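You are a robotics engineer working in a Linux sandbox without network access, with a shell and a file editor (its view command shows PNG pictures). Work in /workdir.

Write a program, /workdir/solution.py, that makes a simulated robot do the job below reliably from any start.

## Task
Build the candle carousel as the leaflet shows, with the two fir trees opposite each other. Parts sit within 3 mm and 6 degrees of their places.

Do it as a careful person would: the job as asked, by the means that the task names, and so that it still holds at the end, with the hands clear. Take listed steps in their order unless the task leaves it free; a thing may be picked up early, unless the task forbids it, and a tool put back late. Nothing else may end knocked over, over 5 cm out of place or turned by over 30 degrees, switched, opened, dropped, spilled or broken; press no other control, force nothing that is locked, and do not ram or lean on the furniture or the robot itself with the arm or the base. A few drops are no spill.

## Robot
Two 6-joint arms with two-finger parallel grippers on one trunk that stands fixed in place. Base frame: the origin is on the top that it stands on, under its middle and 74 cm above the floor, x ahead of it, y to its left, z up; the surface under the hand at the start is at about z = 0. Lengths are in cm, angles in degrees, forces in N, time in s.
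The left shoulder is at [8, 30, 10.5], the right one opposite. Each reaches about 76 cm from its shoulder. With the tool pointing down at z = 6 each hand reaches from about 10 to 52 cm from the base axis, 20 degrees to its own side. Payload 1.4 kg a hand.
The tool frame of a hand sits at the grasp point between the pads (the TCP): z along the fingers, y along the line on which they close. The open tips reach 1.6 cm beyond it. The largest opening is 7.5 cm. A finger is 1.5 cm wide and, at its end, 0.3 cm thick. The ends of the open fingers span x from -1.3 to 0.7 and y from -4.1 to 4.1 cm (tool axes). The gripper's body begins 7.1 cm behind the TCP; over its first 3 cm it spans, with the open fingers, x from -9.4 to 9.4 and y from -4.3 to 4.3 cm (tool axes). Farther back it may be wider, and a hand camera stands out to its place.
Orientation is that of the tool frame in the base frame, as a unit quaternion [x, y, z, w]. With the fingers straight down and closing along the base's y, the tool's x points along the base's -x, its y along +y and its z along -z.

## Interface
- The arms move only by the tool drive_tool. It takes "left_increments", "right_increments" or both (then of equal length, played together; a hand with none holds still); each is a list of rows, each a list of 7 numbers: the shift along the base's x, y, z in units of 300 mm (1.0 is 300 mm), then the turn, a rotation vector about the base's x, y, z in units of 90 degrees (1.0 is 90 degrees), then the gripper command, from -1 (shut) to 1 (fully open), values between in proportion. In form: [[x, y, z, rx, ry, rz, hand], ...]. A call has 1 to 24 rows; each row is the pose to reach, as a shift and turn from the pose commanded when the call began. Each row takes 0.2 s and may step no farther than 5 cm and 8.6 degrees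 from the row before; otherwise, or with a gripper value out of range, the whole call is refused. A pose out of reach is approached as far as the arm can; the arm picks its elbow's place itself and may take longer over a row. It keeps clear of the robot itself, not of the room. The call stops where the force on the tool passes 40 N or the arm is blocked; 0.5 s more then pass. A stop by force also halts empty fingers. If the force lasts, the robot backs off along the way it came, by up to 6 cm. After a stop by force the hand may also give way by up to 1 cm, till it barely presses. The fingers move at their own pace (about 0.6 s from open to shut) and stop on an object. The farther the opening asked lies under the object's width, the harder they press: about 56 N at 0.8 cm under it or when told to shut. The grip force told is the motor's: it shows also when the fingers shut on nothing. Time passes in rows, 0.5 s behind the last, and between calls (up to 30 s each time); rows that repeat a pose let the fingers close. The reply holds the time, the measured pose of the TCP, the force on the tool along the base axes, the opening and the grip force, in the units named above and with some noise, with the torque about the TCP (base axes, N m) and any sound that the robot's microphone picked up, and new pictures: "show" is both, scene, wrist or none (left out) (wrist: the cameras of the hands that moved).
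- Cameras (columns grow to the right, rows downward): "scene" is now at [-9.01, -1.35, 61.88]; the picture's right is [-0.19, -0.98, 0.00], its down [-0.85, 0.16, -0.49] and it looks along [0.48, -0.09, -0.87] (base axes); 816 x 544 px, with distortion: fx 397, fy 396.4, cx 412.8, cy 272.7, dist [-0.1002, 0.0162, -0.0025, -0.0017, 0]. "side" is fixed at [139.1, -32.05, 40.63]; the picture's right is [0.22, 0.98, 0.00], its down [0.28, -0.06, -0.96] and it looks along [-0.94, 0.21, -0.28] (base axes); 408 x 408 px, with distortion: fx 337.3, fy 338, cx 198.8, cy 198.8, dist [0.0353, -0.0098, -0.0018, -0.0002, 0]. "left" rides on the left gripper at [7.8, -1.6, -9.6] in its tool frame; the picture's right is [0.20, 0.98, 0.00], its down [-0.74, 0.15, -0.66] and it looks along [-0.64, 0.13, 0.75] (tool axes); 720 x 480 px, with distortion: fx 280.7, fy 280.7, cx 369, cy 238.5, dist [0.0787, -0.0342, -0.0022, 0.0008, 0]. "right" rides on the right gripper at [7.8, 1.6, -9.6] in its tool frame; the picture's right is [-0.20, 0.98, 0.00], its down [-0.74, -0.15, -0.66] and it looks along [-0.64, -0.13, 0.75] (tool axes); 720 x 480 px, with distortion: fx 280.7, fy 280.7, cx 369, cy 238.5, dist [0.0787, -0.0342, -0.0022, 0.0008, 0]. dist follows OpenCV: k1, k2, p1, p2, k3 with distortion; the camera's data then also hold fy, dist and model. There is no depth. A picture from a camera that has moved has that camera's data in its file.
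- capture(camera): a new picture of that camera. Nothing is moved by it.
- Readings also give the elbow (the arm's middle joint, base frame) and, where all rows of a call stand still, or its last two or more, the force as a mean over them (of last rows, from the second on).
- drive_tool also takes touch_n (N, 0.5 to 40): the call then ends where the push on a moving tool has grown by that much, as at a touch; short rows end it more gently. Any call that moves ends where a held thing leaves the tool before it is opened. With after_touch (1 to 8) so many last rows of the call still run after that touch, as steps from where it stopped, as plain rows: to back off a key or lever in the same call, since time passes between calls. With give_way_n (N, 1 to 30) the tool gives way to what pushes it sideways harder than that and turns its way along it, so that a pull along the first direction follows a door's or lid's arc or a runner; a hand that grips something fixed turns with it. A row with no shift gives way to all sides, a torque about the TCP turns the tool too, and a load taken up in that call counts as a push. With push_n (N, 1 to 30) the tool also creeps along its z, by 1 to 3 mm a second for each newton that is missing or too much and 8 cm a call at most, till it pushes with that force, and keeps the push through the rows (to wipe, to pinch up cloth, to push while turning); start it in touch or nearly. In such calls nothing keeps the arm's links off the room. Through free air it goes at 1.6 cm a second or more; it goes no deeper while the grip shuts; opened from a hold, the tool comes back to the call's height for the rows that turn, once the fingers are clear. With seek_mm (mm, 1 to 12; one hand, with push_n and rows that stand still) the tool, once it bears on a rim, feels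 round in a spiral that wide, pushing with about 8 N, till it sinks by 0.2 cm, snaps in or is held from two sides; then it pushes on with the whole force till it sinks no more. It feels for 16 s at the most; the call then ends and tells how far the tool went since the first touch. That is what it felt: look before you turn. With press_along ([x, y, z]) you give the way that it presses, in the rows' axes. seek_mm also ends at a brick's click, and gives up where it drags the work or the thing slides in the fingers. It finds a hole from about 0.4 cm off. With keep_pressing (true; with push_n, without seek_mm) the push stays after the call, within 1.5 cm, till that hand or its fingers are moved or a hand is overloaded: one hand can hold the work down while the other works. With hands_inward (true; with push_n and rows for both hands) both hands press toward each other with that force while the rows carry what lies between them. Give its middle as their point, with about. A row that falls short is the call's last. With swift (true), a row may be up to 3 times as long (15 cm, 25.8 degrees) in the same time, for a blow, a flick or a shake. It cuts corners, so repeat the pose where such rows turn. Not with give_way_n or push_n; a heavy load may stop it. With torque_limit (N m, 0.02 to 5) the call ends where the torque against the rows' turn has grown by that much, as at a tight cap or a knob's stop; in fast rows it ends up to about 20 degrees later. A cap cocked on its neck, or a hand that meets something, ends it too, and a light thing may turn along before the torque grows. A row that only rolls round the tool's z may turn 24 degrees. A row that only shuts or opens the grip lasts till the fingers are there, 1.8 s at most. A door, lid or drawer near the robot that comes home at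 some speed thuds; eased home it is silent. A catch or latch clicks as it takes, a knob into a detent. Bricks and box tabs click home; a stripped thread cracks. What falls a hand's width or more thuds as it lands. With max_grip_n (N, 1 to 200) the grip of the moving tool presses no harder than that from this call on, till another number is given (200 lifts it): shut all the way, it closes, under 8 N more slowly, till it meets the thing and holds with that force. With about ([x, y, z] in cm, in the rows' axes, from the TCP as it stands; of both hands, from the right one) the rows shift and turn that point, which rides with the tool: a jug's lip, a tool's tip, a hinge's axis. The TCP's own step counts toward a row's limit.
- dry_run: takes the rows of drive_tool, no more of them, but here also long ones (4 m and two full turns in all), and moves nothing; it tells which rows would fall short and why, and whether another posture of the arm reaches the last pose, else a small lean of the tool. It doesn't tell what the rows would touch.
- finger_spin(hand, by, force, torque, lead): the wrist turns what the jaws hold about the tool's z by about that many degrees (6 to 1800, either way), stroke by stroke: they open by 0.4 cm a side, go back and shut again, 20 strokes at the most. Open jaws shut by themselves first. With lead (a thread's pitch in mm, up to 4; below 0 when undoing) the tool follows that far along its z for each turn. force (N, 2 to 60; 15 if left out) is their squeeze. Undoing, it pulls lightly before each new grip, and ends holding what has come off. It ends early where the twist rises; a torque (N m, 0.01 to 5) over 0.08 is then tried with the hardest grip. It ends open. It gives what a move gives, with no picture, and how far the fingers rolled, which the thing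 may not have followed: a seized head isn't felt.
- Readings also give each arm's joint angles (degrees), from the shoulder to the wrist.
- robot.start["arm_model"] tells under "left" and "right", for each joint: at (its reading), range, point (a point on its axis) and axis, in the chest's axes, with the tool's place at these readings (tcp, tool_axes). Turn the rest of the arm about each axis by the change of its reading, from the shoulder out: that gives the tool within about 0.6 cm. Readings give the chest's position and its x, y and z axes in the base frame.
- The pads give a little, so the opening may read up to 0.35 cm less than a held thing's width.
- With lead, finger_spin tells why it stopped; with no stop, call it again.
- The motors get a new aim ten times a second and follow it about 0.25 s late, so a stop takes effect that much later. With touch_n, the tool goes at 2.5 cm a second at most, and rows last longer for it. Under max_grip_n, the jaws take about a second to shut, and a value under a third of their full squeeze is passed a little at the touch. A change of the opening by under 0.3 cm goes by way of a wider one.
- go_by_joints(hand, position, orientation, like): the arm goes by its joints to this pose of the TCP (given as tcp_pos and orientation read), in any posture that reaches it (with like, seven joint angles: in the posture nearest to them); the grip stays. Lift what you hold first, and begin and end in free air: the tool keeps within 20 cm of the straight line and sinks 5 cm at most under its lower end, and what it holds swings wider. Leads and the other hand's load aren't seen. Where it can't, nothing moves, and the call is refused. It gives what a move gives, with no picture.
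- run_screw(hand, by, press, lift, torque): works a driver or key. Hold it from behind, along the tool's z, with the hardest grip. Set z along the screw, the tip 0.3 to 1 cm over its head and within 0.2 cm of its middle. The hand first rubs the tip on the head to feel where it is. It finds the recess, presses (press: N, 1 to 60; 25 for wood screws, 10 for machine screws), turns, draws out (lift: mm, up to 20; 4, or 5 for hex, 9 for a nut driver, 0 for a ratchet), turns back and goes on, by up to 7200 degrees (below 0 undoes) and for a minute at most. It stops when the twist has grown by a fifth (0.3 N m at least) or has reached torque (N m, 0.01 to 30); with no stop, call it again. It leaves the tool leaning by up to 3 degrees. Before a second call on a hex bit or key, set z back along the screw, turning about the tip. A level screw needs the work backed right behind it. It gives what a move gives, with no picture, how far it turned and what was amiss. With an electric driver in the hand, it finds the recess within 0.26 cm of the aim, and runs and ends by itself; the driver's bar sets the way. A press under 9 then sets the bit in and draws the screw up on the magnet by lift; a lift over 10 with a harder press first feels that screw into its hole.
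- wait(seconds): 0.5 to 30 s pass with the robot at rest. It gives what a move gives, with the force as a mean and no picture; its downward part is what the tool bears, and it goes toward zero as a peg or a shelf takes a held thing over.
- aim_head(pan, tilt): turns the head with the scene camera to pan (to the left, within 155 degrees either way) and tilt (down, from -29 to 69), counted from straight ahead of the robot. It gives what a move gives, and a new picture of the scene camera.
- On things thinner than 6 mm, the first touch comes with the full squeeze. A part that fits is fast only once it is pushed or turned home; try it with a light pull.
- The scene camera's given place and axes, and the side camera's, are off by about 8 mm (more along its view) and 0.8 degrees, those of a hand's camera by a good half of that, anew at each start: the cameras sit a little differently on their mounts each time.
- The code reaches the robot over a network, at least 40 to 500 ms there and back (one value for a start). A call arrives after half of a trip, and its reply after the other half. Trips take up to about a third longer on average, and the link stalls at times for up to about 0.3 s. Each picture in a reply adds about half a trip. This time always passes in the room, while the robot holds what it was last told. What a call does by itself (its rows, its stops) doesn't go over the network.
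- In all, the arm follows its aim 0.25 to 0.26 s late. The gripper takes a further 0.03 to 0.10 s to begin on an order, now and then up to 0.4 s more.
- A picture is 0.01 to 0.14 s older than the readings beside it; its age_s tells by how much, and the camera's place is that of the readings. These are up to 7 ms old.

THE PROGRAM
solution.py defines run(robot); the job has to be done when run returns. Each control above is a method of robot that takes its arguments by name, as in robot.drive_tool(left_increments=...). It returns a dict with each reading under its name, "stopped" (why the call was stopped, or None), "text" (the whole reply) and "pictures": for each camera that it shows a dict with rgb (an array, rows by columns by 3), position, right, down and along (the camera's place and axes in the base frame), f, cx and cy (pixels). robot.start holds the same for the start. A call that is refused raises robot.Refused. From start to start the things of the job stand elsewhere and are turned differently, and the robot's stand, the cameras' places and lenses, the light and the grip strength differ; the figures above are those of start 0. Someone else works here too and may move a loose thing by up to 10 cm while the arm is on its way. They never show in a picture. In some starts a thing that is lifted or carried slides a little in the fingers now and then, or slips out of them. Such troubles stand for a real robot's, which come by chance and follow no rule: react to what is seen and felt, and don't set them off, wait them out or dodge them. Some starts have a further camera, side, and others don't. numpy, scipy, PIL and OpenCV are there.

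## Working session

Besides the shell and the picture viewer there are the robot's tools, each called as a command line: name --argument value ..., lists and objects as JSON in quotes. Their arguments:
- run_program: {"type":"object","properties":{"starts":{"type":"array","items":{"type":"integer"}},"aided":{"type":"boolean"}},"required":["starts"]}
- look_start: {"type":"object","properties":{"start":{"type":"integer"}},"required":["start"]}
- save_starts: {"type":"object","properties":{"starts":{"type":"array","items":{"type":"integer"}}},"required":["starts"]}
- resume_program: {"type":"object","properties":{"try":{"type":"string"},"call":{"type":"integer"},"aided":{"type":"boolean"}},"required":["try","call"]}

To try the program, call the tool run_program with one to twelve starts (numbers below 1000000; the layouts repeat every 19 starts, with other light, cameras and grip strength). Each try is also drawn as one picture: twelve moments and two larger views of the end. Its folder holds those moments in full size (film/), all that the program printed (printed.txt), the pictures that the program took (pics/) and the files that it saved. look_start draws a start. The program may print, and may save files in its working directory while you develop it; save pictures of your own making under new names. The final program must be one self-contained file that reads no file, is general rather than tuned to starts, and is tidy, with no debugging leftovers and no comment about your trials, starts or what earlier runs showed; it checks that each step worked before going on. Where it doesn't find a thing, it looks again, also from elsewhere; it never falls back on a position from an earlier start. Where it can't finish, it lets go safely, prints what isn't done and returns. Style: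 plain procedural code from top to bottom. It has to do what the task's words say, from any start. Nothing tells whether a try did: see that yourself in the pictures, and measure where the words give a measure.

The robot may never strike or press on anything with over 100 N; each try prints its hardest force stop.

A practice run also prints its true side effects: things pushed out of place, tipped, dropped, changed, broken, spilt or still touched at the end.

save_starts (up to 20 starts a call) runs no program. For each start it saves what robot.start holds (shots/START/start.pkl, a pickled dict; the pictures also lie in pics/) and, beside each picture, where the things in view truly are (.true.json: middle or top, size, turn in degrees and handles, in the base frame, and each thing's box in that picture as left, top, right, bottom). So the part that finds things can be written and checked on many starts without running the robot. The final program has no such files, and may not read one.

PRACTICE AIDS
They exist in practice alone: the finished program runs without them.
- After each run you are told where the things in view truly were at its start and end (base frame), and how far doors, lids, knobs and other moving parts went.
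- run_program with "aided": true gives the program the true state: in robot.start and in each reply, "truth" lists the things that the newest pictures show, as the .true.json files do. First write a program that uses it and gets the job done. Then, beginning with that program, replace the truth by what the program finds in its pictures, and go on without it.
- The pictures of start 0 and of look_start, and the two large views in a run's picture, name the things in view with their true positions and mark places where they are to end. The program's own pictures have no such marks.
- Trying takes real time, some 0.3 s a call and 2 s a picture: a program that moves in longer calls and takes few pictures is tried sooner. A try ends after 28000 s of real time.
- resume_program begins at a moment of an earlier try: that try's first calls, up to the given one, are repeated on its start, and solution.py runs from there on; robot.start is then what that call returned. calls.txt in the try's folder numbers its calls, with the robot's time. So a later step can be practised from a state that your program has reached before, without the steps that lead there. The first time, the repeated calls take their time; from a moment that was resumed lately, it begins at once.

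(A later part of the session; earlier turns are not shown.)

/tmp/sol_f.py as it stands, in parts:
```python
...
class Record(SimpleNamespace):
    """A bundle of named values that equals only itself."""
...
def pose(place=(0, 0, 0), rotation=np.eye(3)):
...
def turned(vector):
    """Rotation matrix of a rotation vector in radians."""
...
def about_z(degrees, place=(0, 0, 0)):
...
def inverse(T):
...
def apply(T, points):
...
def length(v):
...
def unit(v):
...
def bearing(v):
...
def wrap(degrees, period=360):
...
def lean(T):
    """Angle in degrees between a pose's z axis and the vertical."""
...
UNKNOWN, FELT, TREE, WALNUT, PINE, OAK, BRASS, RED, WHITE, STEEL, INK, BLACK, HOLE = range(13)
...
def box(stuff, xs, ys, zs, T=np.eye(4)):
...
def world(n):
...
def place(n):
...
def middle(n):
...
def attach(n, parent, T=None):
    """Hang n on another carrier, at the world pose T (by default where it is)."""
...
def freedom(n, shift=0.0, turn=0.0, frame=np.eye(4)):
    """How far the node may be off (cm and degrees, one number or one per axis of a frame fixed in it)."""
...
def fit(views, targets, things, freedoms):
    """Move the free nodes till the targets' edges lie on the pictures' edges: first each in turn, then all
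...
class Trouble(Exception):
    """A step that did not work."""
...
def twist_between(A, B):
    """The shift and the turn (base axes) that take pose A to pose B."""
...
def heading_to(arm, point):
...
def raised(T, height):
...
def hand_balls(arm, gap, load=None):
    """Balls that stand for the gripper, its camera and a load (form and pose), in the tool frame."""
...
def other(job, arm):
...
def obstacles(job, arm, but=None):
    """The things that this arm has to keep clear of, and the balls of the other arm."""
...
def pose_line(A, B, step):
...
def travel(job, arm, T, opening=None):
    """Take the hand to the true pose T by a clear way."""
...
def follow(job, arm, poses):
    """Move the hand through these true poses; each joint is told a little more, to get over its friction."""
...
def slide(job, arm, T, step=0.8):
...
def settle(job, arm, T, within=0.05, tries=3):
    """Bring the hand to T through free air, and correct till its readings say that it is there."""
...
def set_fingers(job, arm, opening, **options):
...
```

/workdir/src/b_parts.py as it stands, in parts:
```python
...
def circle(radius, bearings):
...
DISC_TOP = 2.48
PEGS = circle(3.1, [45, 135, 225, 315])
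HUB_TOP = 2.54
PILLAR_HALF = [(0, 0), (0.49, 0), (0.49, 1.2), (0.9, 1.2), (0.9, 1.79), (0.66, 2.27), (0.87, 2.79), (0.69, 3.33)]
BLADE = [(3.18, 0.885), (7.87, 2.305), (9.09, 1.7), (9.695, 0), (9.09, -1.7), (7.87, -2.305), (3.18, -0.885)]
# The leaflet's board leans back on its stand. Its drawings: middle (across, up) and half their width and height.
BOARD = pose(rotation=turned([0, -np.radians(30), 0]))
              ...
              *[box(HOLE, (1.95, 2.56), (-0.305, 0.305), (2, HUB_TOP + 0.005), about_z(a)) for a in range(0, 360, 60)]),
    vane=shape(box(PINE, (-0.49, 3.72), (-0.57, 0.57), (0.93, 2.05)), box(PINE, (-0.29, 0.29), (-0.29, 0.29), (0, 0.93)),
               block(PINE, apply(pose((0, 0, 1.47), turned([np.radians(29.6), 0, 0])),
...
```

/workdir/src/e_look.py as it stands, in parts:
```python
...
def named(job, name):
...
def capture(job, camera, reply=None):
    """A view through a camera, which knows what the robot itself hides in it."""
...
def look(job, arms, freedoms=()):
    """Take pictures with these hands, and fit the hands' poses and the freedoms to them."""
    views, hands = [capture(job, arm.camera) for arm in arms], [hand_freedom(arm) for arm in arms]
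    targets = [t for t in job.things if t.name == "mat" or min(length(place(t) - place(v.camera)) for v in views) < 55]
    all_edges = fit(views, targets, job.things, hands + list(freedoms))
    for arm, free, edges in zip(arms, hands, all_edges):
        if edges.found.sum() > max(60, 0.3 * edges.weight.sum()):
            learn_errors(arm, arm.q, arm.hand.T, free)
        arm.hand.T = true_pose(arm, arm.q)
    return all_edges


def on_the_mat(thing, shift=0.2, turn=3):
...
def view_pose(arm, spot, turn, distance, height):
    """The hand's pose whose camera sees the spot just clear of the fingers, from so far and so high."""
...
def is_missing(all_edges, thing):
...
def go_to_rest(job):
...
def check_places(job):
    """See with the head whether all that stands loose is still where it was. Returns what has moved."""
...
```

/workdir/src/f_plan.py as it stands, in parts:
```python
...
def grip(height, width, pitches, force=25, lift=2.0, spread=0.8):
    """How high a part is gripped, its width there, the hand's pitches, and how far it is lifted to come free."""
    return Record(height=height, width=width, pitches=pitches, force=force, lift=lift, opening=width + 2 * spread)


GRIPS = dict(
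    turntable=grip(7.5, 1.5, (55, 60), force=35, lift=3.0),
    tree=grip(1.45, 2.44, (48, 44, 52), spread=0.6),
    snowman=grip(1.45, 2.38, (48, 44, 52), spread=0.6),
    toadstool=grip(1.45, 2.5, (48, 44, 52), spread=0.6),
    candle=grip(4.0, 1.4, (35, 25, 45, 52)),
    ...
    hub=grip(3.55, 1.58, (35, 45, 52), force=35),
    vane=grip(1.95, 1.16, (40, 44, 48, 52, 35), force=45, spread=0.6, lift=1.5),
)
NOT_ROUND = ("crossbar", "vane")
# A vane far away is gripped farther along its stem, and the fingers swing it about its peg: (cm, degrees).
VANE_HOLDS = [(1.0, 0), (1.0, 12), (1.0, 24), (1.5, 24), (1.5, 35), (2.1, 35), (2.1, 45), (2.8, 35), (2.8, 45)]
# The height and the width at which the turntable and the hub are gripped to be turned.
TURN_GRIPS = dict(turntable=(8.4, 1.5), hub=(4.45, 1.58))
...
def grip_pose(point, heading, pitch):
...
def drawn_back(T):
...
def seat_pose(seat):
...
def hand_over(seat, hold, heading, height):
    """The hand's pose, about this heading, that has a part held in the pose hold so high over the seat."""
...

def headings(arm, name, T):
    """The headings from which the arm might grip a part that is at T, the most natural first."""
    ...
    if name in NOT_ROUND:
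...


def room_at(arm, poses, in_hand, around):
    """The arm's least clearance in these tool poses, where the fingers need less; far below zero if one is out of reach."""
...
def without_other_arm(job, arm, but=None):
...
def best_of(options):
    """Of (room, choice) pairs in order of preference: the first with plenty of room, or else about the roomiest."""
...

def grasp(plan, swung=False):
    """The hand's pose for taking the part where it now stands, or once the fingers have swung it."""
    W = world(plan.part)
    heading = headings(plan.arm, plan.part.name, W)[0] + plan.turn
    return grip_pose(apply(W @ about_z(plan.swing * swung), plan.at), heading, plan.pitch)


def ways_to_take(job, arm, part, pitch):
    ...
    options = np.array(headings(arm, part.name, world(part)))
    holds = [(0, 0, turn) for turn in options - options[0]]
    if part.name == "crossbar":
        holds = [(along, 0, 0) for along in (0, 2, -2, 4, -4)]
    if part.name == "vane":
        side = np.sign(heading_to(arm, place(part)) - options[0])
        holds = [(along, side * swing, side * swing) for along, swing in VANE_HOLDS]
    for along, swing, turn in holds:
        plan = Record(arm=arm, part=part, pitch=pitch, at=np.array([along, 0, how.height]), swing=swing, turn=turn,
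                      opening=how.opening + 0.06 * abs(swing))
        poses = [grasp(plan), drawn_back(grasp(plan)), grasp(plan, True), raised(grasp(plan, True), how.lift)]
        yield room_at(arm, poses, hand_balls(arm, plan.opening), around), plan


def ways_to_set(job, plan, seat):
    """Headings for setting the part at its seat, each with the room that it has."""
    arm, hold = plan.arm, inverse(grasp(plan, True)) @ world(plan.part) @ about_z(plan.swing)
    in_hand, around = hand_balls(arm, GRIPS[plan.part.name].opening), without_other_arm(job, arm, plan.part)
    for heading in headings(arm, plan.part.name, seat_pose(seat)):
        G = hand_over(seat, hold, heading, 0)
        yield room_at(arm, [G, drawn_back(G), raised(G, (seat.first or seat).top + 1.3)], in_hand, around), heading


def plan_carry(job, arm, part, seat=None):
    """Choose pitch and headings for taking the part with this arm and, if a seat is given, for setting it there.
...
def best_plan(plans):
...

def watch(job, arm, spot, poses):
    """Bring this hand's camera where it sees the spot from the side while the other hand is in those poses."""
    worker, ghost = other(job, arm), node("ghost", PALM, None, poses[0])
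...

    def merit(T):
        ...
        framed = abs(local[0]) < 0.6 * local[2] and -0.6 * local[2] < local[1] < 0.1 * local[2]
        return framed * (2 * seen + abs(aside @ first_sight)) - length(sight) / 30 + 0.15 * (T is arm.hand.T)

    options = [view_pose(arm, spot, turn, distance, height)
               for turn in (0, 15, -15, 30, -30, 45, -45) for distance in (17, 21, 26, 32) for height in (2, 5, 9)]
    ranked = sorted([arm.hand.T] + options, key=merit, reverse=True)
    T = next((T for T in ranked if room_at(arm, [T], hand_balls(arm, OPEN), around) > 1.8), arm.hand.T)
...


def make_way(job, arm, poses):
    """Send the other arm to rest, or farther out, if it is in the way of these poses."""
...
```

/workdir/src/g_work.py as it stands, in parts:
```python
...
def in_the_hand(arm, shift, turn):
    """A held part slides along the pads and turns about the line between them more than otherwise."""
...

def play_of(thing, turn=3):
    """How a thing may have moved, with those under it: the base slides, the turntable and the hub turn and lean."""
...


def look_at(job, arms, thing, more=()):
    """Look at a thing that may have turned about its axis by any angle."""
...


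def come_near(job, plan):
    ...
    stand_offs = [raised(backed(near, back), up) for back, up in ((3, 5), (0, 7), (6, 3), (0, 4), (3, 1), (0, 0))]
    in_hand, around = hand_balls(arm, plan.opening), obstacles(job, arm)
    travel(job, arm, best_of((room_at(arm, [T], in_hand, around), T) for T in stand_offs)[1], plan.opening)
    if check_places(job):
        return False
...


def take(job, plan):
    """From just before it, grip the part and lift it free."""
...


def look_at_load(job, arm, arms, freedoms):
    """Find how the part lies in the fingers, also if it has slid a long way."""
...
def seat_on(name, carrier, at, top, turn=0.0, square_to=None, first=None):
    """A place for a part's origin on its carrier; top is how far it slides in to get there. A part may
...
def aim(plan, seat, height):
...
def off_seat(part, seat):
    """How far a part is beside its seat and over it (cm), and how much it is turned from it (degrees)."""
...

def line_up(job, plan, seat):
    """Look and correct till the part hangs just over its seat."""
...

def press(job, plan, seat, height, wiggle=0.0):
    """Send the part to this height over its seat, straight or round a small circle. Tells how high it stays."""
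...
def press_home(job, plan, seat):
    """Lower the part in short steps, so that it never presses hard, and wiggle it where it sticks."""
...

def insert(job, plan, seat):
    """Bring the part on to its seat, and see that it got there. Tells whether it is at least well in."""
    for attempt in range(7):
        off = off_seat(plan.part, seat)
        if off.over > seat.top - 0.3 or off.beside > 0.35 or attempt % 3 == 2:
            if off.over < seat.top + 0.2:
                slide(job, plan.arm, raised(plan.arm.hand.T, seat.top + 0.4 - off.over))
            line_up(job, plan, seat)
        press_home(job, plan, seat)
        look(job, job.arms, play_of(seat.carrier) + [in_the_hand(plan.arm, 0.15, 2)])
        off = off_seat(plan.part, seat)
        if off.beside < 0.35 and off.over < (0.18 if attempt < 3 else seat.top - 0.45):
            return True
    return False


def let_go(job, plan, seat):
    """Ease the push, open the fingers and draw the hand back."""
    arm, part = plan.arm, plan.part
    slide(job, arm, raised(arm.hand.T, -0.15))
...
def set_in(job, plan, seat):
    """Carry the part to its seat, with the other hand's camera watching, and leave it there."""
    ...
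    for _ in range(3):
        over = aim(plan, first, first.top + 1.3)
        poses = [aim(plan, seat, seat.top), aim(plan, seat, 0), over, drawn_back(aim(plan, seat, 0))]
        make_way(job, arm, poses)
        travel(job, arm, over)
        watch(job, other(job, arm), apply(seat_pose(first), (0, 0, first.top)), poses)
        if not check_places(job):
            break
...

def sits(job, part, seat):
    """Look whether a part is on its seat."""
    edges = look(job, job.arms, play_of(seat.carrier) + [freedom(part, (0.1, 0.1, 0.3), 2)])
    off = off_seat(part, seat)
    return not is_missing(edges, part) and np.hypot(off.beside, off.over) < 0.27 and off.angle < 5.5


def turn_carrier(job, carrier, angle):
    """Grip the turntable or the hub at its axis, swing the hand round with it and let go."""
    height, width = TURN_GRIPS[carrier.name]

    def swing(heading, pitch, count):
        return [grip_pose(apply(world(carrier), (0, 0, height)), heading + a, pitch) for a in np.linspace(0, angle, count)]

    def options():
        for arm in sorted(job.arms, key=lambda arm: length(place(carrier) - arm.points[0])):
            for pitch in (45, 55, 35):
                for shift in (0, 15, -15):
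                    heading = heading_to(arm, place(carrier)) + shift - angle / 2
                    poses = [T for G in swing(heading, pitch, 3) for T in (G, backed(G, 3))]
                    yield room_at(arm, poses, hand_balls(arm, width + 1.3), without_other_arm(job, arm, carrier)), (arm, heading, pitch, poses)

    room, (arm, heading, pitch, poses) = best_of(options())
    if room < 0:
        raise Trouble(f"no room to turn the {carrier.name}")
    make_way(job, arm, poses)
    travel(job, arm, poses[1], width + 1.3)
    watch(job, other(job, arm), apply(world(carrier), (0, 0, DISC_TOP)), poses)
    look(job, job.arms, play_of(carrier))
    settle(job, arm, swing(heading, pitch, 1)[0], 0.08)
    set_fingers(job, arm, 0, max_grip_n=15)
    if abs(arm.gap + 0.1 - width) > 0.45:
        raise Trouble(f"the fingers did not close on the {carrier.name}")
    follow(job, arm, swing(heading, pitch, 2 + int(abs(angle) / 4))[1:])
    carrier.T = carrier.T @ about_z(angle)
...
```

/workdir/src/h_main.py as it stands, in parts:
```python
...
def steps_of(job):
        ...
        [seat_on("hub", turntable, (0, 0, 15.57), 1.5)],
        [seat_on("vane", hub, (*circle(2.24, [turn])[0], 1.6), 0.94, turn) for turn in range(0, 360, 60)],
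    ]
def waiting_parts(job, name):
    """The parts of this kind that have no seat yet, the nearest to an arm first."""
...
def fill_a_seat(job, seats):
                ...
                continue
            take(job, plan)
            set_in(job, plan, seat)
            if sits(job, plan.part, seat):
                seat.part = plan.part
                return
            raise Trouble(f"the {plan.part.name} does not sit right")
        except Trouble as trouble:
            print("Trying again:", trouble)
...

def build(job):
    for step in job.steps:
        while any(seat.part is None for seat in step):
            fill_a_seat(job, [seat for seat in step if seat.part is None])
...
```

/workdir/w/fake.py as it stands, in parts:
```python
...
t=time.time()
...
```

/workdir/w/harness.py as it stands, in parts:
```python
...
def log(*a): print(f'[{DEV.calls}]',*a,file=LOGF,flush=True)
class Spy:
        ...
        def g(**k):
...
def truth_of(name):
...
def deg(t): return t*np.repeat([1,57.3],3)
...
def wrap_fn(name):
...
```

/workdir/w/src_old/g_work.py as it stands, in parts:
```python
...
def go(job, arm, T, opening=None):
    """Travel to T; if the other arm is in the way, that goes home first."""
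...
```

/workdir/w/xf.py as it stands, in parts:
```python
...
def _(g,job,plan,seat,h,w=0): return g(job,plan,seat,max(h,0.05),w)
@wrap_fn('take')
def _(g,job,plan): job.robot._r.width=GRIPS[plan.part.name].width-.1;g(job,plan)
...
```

```bash
cd /workdir; cp -r src w/src_021; python3 - <<'E'
def edit(f,*pairs):
    s=open(f).read()
    for a,b in pairs:
        assert s.count(a)==1,(f,a,s.count(a));s=s.replace(a,b)
    open(f,'w').write(s)
edit('src/b_parts.py',("HUB_TOP = 2.54\n","HUB_TOP = 2.54\nHOLE_RING = 2.24\nVANE_PEG = 0.29\n"),
 ("box(PINE, (-0.29, 0.29), (-0.29, 0.29), (0, 0.93))","box(PINE, (-VANE_PEG, VANE_PEG), (-VANE_PEG, VANE_PEG), (0, 0.93))"))
edit('src/e_look.py',
('''    targets = [t for t in job.things if t.name == "mat" or min(length(place(t) - place(v.camera)) for v in views) < 55]
    all_edges = fit(views, targets, job.things, hands + list(freedoms))
''','''    targets = [t for t in job.things if t.name == "mat" or min(length(place(t) - place(v.camera)) for v in views) < 55]
    if named(job, "hub")[0].parent if named(job, "hub") else False:
        # Pillars and crossbar sway with the hub, and the vanes rock in their holes.
        targets = [t for t in targets if t.name not in ("pillar", "crossbar")]
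        seated = [t for t in named(job, "vane") if any(t.parent is free.node for free in freedoms)]
        freedoms = list(freedoms) + [freedom(vane, 0, 1.2, pose((0, 0, 0.5))) for vane in seated]
    all_edges = fit(views, targets, job.things, hands + list(freedoms))
'''),
('''    if named(job, "hub")[0].parent if named(job, "hub") else False:
''','''    if any(hub.parent and hub.parent.name == "turntable" for hub in named(job, "hub")):
'''))
edit('src/f_plan.py',
('''pitches=pitches, force=force, lift=lift, opening=width + 2 * spread)''','''pitches=pitches, force=force, lift=lift, opening=width + 2 * spread)'''),
('''vane=grip(1.95, 1.16, (40, 44, 48, 52, 35), force=45, spread=0.6, lift=1.5),''','''vane=grip(1.95, 1.16, (48, 44, 52, 40), force=45, spread=0.6, lift=1.5),'''),
('''NOT_ROUND = ("crossbar", "vane")
# A vane far away is gripped farther along its stem, and the fingers swing it about its peg: (cm, degrees).
VANE_HOLDS = [(1.0, 0), (1.0, 12), (1.0, 24), (1.5, 24), (1.5, 35), (2.1, 35), (2.1, 45), (2.8, 35), (2.8, 45)]
''','''# The parts that are not round, and the places along them at which they may be gripped.
NOT_ROUND = dict(crossbar=(0, 2, -2, 4, -4), vane=(1.0, 1.9, 2.7))
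# Degrees by which a vane is tipped both ways, so that a corner of its peg leads.
TIP = 14
'''),
('''def headings(arm, name, T):''','''def on_corner(seat, past, depth, tip):
    """A vane's seat with the peg tipped on one corner, which is so deep in the hole and so far past the hole's corner."""
    corner = np.array([-VANE_PEG, VANE_PEG, 0])
    T = seat.T @ pose(corner + [-past, 0, seat.top - depth], turned(np.radians([-tip, -tip, 0]))) @ pose(-corner)
    return Record(**dict(vars(seat), T=about_z(np.degrees(past / HOLE_RING)) @ T))


def poses_at(seat, hold, heading):
    """The poses that the hand goes through at a seat."""
    G = hand_over(seat, hold, heading, 0)
    poses = [hand_over(seat, hold, heading, seat.top), G, drawn_back(G), raised(G, (seat.first or seat).top + 1.3)]
    if seat.name == "vane":
        poses[:1] = [hand_over(on_corner(seat, past, depth, TIP), hold, heading, 0) for past, depth in ((-1, -0.4), (0.3, 0.3))]
    return poses


def headings(arm, name, T):'''),
('''def grasp(plan, swung=False):
    """The hand's pose for taking the part where it now stands, or once the fingers have swung it."""
    W = world(plan.part)
    heading = headings(plan.arm, plan.part.name, W)[0] + plan.turn
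    return grip_pose(apply(W @ about_z(plan.swing * swung), plan.at), heading, plan.pitch)
''','''def grasp(plan):
    """The hand's pose for taking the part where it now stands."""
    W = world(plan.part)
    return grip_pose(apply(W, plan.at), headings(plan.arm, plan.part.name, W)[0] + plan.turn, plan.pitch)
'''),
('''    holds = [(0, 0, turn) for turn in options - options[0]]
    if part.name == "crossbar":
        holds = [(along, 0, 0) for along in (0, 2, -2, 4, -4)]
    if part.name == "vane":
        side = np.sign(heading_to(arm, place(part)) - options[0])
        holds = [(along, side * swing, side * swing) for along, swing in VANE_HOLDS]
    for along, swing, turn in holds:
        plan = Record(arm=arm, part=part, pitch=pitch, at=np.array([along, 0, how.height]), swing=swing, turn=turn,
                      opening=how.opening + 0.06 * abs(swing))
        poses = [grasp(plan), drawn_back(grasp(plan)), grasp(plan, True), raised(grasp(plan, True), how.lift)]
        yield room_at(arm, poses, hand_balls(arm, plan.opening), around), plan
''','''    for along in NOT_ROUND.get(part.name, [0]):
        for turn in options - options[0]:
            plan = Record(arm=arm, part=part, pitch=pitch, at=np.array([along, 0, how.height]), turn=turn)
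            G = grasp(plan)
            yield room_at(arm, [G, drawn_back(G), raised(G, how.lift)], hand_balls(arm, how.opening), around), plan
'''),
('''inverse(grasp(plan, True)) @ world(plan.part) @ about_z(plan.swing)''','''inverse(grasp(plan)) @ world(plan.part)'''),
('''        G = hand_over(seat, hold, heading, 0)
        yield room_at(arm, [G, drawn_back(G), raised(G, (seat.first or seat).top + 1.3)], in_hand, around), heading
''','''        yield room_at(arm, poses_at(seat, hold, heading)[seat.name != "vane":], in_hand, around), heading
'''),
('''def watch(job, arm, spot, poses):
    """Bring this hand's camera where it sees the spot from the side while the other hand is in those poses."""''',
'''def watch(job, arm, spot, poses, from_above=False):
    """Bring this hand's camera where it sees the spot while the other hand is in those poses."""'''),
('''        return framed * (2 * seen + abs(aside @ first_sight)) - length(sight) / 30 + 0.15 * (T is arm.hand.T)
''','''        steep = from_above * min(1, -unit(sight)[2] / 0.45)
        return framed * (2 * seen + abs(aside @ first_sight) + 1.5 * steep) - length(sight) / 30 + 0.15 * (T is arm.hand.T)
'''),
('''    options = [view_pose(arm, spot, turn, distance, height)
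               for turn in (0, 15, -15, 30, -30, 45, -45) for distance in (17, 21, 26, 32) for height in (2, 5, 9)]
''','''    options = [view_pose(arm, spot, turn, distance, height) for turn in (0, 15, -15, 30, -30, 45, -45)
               for distance in (17, 21, 26, 32) for height in ((6, 9, 12) if from_above else (2, 5, 9))]
'''))
s=open('src/g_work.py').read()
def between(s,a,b,new):
    i=s.index(a);j=s.index(b,i) if b else len(s);return s[:i]+new+s[j:]
s=between(s,'def play_of','def look_at(','''def play_of(thing, lean=0.5):
    """How a thing may have moved, with those under it: the base slides, the turntable and the hub turn and lean."""
    if thing.name == "mat":
        return []
    if thing.name == "base":
        return [on_the_mat(thing, 0.05, 0.2)]
    if thing.parent is None:
        return [on_the_mat(thing, 0.25)]
    if thing.name == "turntable":
        return play_of(thing.parent) + [freedom(thing, 0.02, (lean, lean, 3), pose((0, 0, 1)))]
    if thing.name == "hub":
        return play_of(thing.parent, 1.0) + [freedom(thing, 0.04, (1.5, 1.5, 3), pose((0, 0, 1.5)))]
    return play_of(thing.parent) + [freedom(thing, (0.1, 0.1, 0.3), 2)]


''')
s=s.replace('''    in_hand, around = hand_balls(arm, plan.opening), obstacles(job, arm)
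    travel(job, arm, best_of((room_at(arm, [T], in_hand, around), T) for T in stand_offs)[1], plan.opening)
''','''    opening, around = GRIPS[part.name].opening, obstacles(job, arm)
    travel(job, arm, best_of((room_at(arm, [T], hand_balls(arm, opening), around), T) for T in stand_offs)[1], opening)
''')
s=between(s,'def take(','def look_at_load','''def close_on(job, arm, name, width, force):
    set_fingers(job, arm, 0, max_grip_n=force)
    if abs(arm.gap + 0.1 - width) > 0.45:
        raise Trouble(f"the fingers did not close on the {name}")


def take_hold(job, plan):
    """From just before it, grip the part."""
    arm, part, how = plan.arm, plan.part, GRIPS[plan.part.name]
    for within in (0.12, 0.08, 0.08):
        settle(job, arm, grasp(plan), within, tries=2)
        look(job, [arm], play_of(part))
        miss = twist_between(arm.hand.T, grasp(plan))
        if abs(miss[:3] @ arm.hand.T[:3, 1]) < 0.14 and length(miss[:3]) < 0.22 and abs(np.degrees(miss[5])) < 1.5:
            break
    close_on(job, arm, part.name, how.width, how.force)
    attach(part, arm.hand)
    part.T[1, 3] -= apply(part.T, plan.at)[1]
    arm.load = part


def lift_free(job, plan):
    """Lift the part out of its holder; twist it a little if it sticks, and leave it there if that does not help."""
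    arm, part, lift = plan.arm, plan.part, GRIPS[plan.part.name].lift
    plan.origin = seat_on(part.name, job.things[0], (0, 0, 0), lift - 0.6)
    plan.origin.T, plan.heading = inverse(job.things[0].T) @ world(part), bearing(arm.hand.T[:, 1]) - 90
    for attempt in range(4):
        up = raised(arm.hand.T, lift + 0.4 - off_seat(part, plan.origin).over)
        if attempt:
            follow(job, arm, [about_z(angle, place(part)) @ pose(-place(part)) @ up for angle in (2, 3, 0, -2, -3, 0)])
        else:
            slide(job, arm, up)
        look_at_load(job, arm, [arm], [])
        if off_seat(part, plan.origin).over > lift - 0.3:
            return
    slide(job, arm, arm.hand.T)
    let_go(job, plan, plan.origin)
    raise Trouble(f"the {part.name} sticks in its holder")


''')
s=between(s,'def line_up','def press(','''def is_in(part, seat):
    off = off_seat(part, seat)
    return off.beside < 0.35 and off.over < seat.top - 0.3


def look_at_seat(job, plan, seat):
    look(job, job.arms, play_of(seat.carrier) + [in_the_hand(plan.arm, 0.13, 1.7)])


def line_up(job, plan, seat):
    """Look and correct till the part hangs just over its seat."""
    for _ in range(5):
        off = off_seat(plan.part, seat)
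        if off.beside < 0.1 and off.angle < 1.5 and seat.top < off.over < seat.top + 0.6:
            return
        settle(job, plan.arm, aim(plan, seat, seat.top + 0.3))
        look_at_seat(job, plan, seat)


def tip_in(job, plan, seat, late):
    """A vane's square peg has no play in its hole. So it glides in tipped on one corner, till that meets the
    hole's corner and pushes the hub along, and is then stood upright."""
    arm = plan.arm

    def way(*stops):
        return [aim(plan, on_corner(seat, *p), 0) for a, b in zip(stops, stops[1:]) for p in np.linspace(a, b, 9)[1:]]

    high, low = (late - 1.0, -0.45, TIP), (late - 0.45, -0.15, TIP)
    for _ in range(3):
        settle(job, arm, way(low, high)[-1], 0.1, tries=2)
        look_at_seat(job, plan, seat)
        arm.lag = arm.lag + follow(job, arm, way(high, low))
        before = inverse(way(high, low)[-1]) @ arm.hand.T
        look_at_seat(job, plan, seat)
        if length(twist_between(before, inverse(way(high, low)[-1]) @ arm.hand.T)[:3]) < 0.12:
            break
    follow(job, arm, way(low, (late + 0.35, 0.28, TIP), (0.45, 0.47, 0.55 * TIP), (0.5, 0.62, 0)))
    seat.carrier.T = seat.carrier.T @ about_z(np.degrees(0.5 / HOLE_RING))


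''')
s=between(s,'def insert','def let_go','''def insert(job, plan, seat):
    """Bring the part on to its seat, and see that it got there. Tells whether it is at least well in."""
    for attempt, late in enumerate((0, 0, 0.1, -0.1, 0, 0.18, -0.18, 0.05, -0.05)):
        if not is_in(plan.part, seat):
            over = off_seat(plan.part, seat).over
            if over < seat.top + 0.2:
                slide(job, plan.arm, raised(plan.arm.hand.T, seat.top + 0.5 - over))
            if seat.carrier.name == "hub":
                tip_in(job, plan, seat, late)
            else:
                line_up(job, plan, seat)
        press_home(job, plan, seat)
        look_at(job, job.arms, seat.carrier, [in_the_hand(plan.arm, 0.15, 2)])
        if is_in(plan.part, seat) and (off_seat(plan.part, seat).over < 0.18 or attempt > 3):
            return True
    return False


''')
s=s.replace('''        over = aim(plan, first, first.top + 1.3)
        poses = [aim(plan, seat, seat.top), aim(plan, seat, 0), over, drawn_back(aim(plan, seat, 0))]
        make_way(job, arm, poses)
        travel(job, arm, over)
        watch(job, other(job, arm), apply(seat_pose(first), (0, 0, first.top)), poses)
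''','''        poses = poses_at(seat, plan.part.T, plan.put)
        make_way(job, arm, poses)
        travel(job, arm, aim(plan, first, first.top + 1.3))
        watch(job, other(job, arm), apply(seat_pose(first), (0, 0, first.top)), poses, seat.carrier.name == "hub")
''')
s=between(s,'def sits','def turn_carrier','''def sits(job, part, seat):
    """Look whether a part is on its seat. A vane may droop."""
    edges = look(job, job.arms, play_of(seat.carrier) + [freedom(part, (0.1, 0.1, 0.3), 2)])
    if is_missing(edges, part):
        attach(part, None)
        raise Trouble(f"the {part.name} has not stayed on its seat")
    off = off_seat(part, seat)
    return off.beside < 0.3 and off.over < 0.22 and off.angle < (9 if part.name == "vane" else 5.5)


def see_home(job, plan, seat):
    """See that the part just let go is home; if not, take hold of it again and press, without lifting it."""
    for attempt in range(3):
        if sits(job, plan.part, seat):
            plan.part.T[:3, 3] = seat.T[:3, 3] if plan.part.name == "vane" else plan.part.T[:3, 3]
            return True
        if attempt < 2:
            plan.turn = wrap(bearing(plan.arm.hand.T[:, 1]) - 90 - headings(plan.arm, plan.part.name, world(plan.part))[0])
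            take_hold(job, plan)
            insert(job, plan, seat)
            let_go(job, plan, seat)
    return False


# ---------------------------------------------------------------- turning and sliding the work

''')
s=s.replace('''    """Grip the turntable or the hub at its axis, swing the hand round with it and let go."""
    height, width = TURN_GRIPS[carrier.name]

    def swing(heading, pitch, count):
        return [grip_pose(apply(world(carrier), (0, 0, height)), heading + a, pitch) for a in np.linspace(0, angle, count)]
''','''    """Grip the turntable or the hub at its axis, swing the hand round with it and let go of it upright."""
    height, width = TURN_GRIPS[carrier.name]

    def swing(heading, pitch, count):
        knob = apply(world(carrier), (0, 0, height))
        points = np.linspace(knob, [*place(named(job, "base")[0])[:2], knob[2]], count)
        return [grip_pose(point, heading + a, pitch) for point, a in zip(points, np.linspace(0, angle, count))]
''')
s=s.replace('''apply(world(carrier), (0, 0, DISC_TOP)), poses)''','''apply(world(carrier), (0, 0, DISC_TOP)), poses, carrier.name == "hub")''')
s=s.replace('''    set_fingers(job, arm, 0, max_grip_n=15)
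    if abs(arm.gap + 0.1 - width) > 0.45:
        raise Trouble(f"the fingers did not close on the {carrier.name}")
''','''    close_on(job, arm, carrier.name, width, 15)
''')
s+='''

def move_mat(job, shift, view=None):
    """Take note that the mat has slid with all that stands on it; a view tells just how far."""
    mat, loose = job.things[0], [thing for thing in job.things[1:] if thing.parent is None]
    for thing in loose:
        attach(thing, mat)
    mat.T = pose(shift) @ mat.T
    if view:
        fit([view], job.things, job.things, [on_the_mat(mat, 0.6, 1.2)])
    for thing in loose:
        attach(thing, None)


def ways_to_slide(job, shift):
    """Grips across a rack, which is fixed on the mat, each with the room that it has before and after the shift."""
    pairs = [(arm, rack) for arm in job.arms for rack in named(job, "rack")]
    arm, rack = min(pairs, key=lambda pair: length(place(pair[1]) - pair[0].points[0]))
    straight, in_hand = heading_to(arm, place(rack)), hand_balls(arm, RACK_WIDTH + 1.4)
    for along in (3.5, -3.5, 6, -6):
        for pitch in (42, 36, 30):
            G, rooms = grip_pose(apply(rack.T, (0.92, along, 1.25)), straight + wrap(bearing(rack.T[:, 1]) - straight, 180), pitch), []
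            for T, step in ((G, shift), (pose(shift) @ G, -shift)):
                rooms.append(room_at(arm, [T, raised(T, 3)], in_hand, without_other_arm(job, arm, rack)))
                move_mat(job, step)
            yield min(rooms), (arm, G)


def slide_mat(job, goal):
    """Slide the mat gently, with all that stands on it, till its middle is at the goal."""
    for _ in range(3):
        shift = (goal - place(job.things[0])) * [1, 1, 0]
        if length(shift) < 1.2:
            return
        go_to_rest(job)
        check_places(job)
        room, (arm, G) = best_of(ways_to_slide(job, shift))
        if room < 0.2:
            raise Trouble("no room to slide the mat")
        travel(job, arm, raised(G, 3), RACK_WIDTH + 1.4)
        look(job, [arm])
        settle(job, arm, G, 0.12, tries=2)
        close_on(job, arm, "rack", RACK_WIDTH, 40)
        start, beyond = arm.hand.T, np.zeros(3)
        for _ in range(3):
            follow(job, arm, pose_line(arm.hand.T if not beyond.any() else last, pose(shift + beyond) @ start, 0.35))
            last, short = pose(shift + beyond) @ start, (start[:3, 3] + shift - place(arm.hand)) * [1, 1, 0]
            beyond = beyond + short * min(1, 1.5 / length(short))
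            if length(short) < 0.4:
                break
        slide(job, arm, arm.hand.T, 0.35)
        move_mat(job, (place(arm.hand) - start[:3, 3]) * [1, 1, 0])
        set_fingers(job, arm, RACK_WIDTH + 1.4)
        slide(job, arm, raised(arm.hand.T, 3))
        move_mat(job, np.zeros(3), capture(job, job.head))
    if length((goal - place(job.things[0]))[:2]) > 2.5:
        raise Trouble("the mat does not slide")
'''
open('src/g_work.py','w').write(s)
edit('src/b_parts.py',("VANE_PEG = 0.29\n","VANE_PEG = 0.29\nRACK_WIDTH = 4.09\n"))
edit('src/h_main.py',("circle(2.24, [turn])","circle(HOLE_RING, [turn])"),
('''            take(job, plan)
            set_in(job, plan, seat)
            if sits(job, plan.part, seat):
                seat.part = plan.part
                return
            raise Trouble(f"the {plan.part.name} does not sit right")
''','''            take_hold(job, plan)
            lift_free(job, plan)
            set_in(job, plan, seat)
            if not see_home(job, plan, seat):
                print(f"The {seat.name} does not sit quite right.")
            seat.part = plan.part
            return
'''),
('''def build(job):
    for step in job.steps:
''','''def bring_vanes_near(job):
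    """A vane comes out of its rack only with the hand square to it. If an arm can't get at each of them that way,
    slide the mat along its length, so that the racks come nearer."""
    vanes, mat = waiting_parts(job, "vane"), job.things[0]
    if min(best_plan(plan_carry(job, arm, vane) for arm in job.arms).room for vane in vanes[-1:]) < 0.4:
        along = mat.T[:3, 0] * np.sign(mat.T[:3, 0] @ (place(mat) - place(vanes[-1])))
        slide_mat(job, place(mat) + 8 * along)


def build(job):
    for step in job.steps:
        if step[0].name == "vane" and step[0].part is None:
            bring_vanes_near(job)
'''))
E
sed -i "s/^@wrap_fn('take')/@wrap_fn('take_hold')/" w/xf.py; cat >> w/xf.py <<'E'
@wrap_fn('slide_mat')
def _(g,job,goal): job.robot._r.width=4;g(job,goal)
_move_mat=move_mat
def move_mat(job,shift,view=None): _move_mat(job,shift)
E
cat >> w/harness.py <<'E'
@wrap_fn('slide_mat')
def _(g,job,goal):
    log('SLIDE',place(job.things[0]),goal,truth_of('base'));g(job,goal);log('SLID',place(job.things[0]),round(bearing(job.things[0].T[:,0]),1),place(job.things[1]),truth_of('base'),truth_of('hub'))
@wrap_fn('follow')
def _(g,job,arm,poses):
    r=g(job,arm,poses);f=sys._getframe(2).f_code.co_name
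    if f in('slide_mat','tip_in','lift_free'): log('follow',f,deg(twist_between(poses[-1],arm.hand.T)).round(2),job.reply[arm.side+'_contact_force'])
    return r
@wrap_fn('lift_free')
def _(g,job,plan): g(job,plan);log('lifted',off(plan.part,plan.origin))
@wrap_fn('look_at_seat')
def _(g,job,plan,seat):
    g(job,plan,seat)
    if seat.carrier.name=='hub':
        c=apply(inverse(seat_pose(seat))@world(plan.part),(-VANE_PEG,VANE_PEG,0))-[-VANE_PEG,VANE_PEG,seat.top];H=world(seat.carrier)
        log('corner',c,'hub',(middle(seat.carrier)-place(job.things[1]))[:2],round(bearing(H[:,0]),1),'t',round(lean(H),1),(np.array(next((t['centre'] for t in DEV.truth or [] if 'hub' in t['name']),[0,0]))[:2]-np.array(next((t['centre'] for t in DEV.truth or [] if 'base' in t['name']),[0,0]))[:2]),truth_of('hub')[-26:])
E
export OMP_NUM_THREADS=1; ./mk w/xf.py; cp solution.py /tmp/sol_f.py; time SOL=/tmp/sol_f.py python3 w/fake.py 1; grep -E "PLAN vane|SLID|TROUBLE|CRASH|WATCH|NOT" /tmp/fake_start1/log.txt | tail -32 | cut -c1-150
```

```text
CRASH TypeError('_() takes 5 positional arguments but 6 were given')
calls 9 rows 74 pics 0 cpu 1
[9] CRASH Traceback (most recent call last):
real	0m1.730s
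user	0m1.454s
sys	0m0.125s
```

```bash
cd /workdir; ls; wc -l src/*.py; cat w/xf.py
```

```text
mk
pics
runs
shots
solution.py
src
start0
w
  227 src/a_geom.py
  125 src/b_parts.py
  358 src/c_vision.py
  360 src/d_arm.py
  268 src/e_look.py
  187 src/f_plan.py
  349 src/g_work.py
  122 src/h_main.py
 1996 total
@wrap_fn('press')
def _(g,job,plan,seat,h,w=0): return g(job,plan,seat,max(h,0.05),w)
@wrap_fn('take_hold')
def _(g,job,plan): job.robot._r.width=GRIPS[plan.part.name].width-.1;g(job,plan)
@wrap_fn('turn_carrier')
def _(g,job,c,a): job.robot._r.width=1.45;g(job,c,a)
@wrap_fn('watch')
def _(g,job,arm,spot,poses):
    g(job,arm,spot,poses);log('WATCH',arm.side,(place(arm.camera)-spot).round(0))
FRICTION[:]=0;PLAY[:]=0
def run_(robot):
    global check_places,is_missing,find_turn,support,look
    job=begin(robot);job.things=true_layout();job.fixtures.append(node('leaflet',FORMS['leaflet'],None,about_z(45,(50,-41,0))))
    check_places=lambda job:[];is_missing=lambda *a:False;find_turn=lambda *a:0;support=lambda *a:(1,99);look=lambda job,arms,f=():[Record(view=None)]
    b=[float(x) for x in os.environ.get('BASE','41,-9.9,135').split(',')];job.things[1].T=about_z(b[2],(b[0],b[1],.7))
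    job.head.T=camera_pose(robot.start['pictures']['scene'])
    for arm in job.arms:
        arm.rest=tool_pose(place(arm.hand)*[1,1,0]+[0,0,REST_HEIGHT],heading_to(arm,place(arm.hand)),35);slide(job,arm,arm.rest,step=2)
        for k in range(4): learn_errors(arm,arm.q,arm.hand.T,Record(basis=np.eye(6)*.01,doubt=np.eye(6)))
    job.steps=steps_of(job);build(job);go_to_rest(job)
@wrap_fn('slide_mat')
def _(g,job,goal): job.robot._r.width=4;g(job,goal)
_move_mat=move_mat
def move_mat(job,shift,view=None): _move_mat(job,shift)
```

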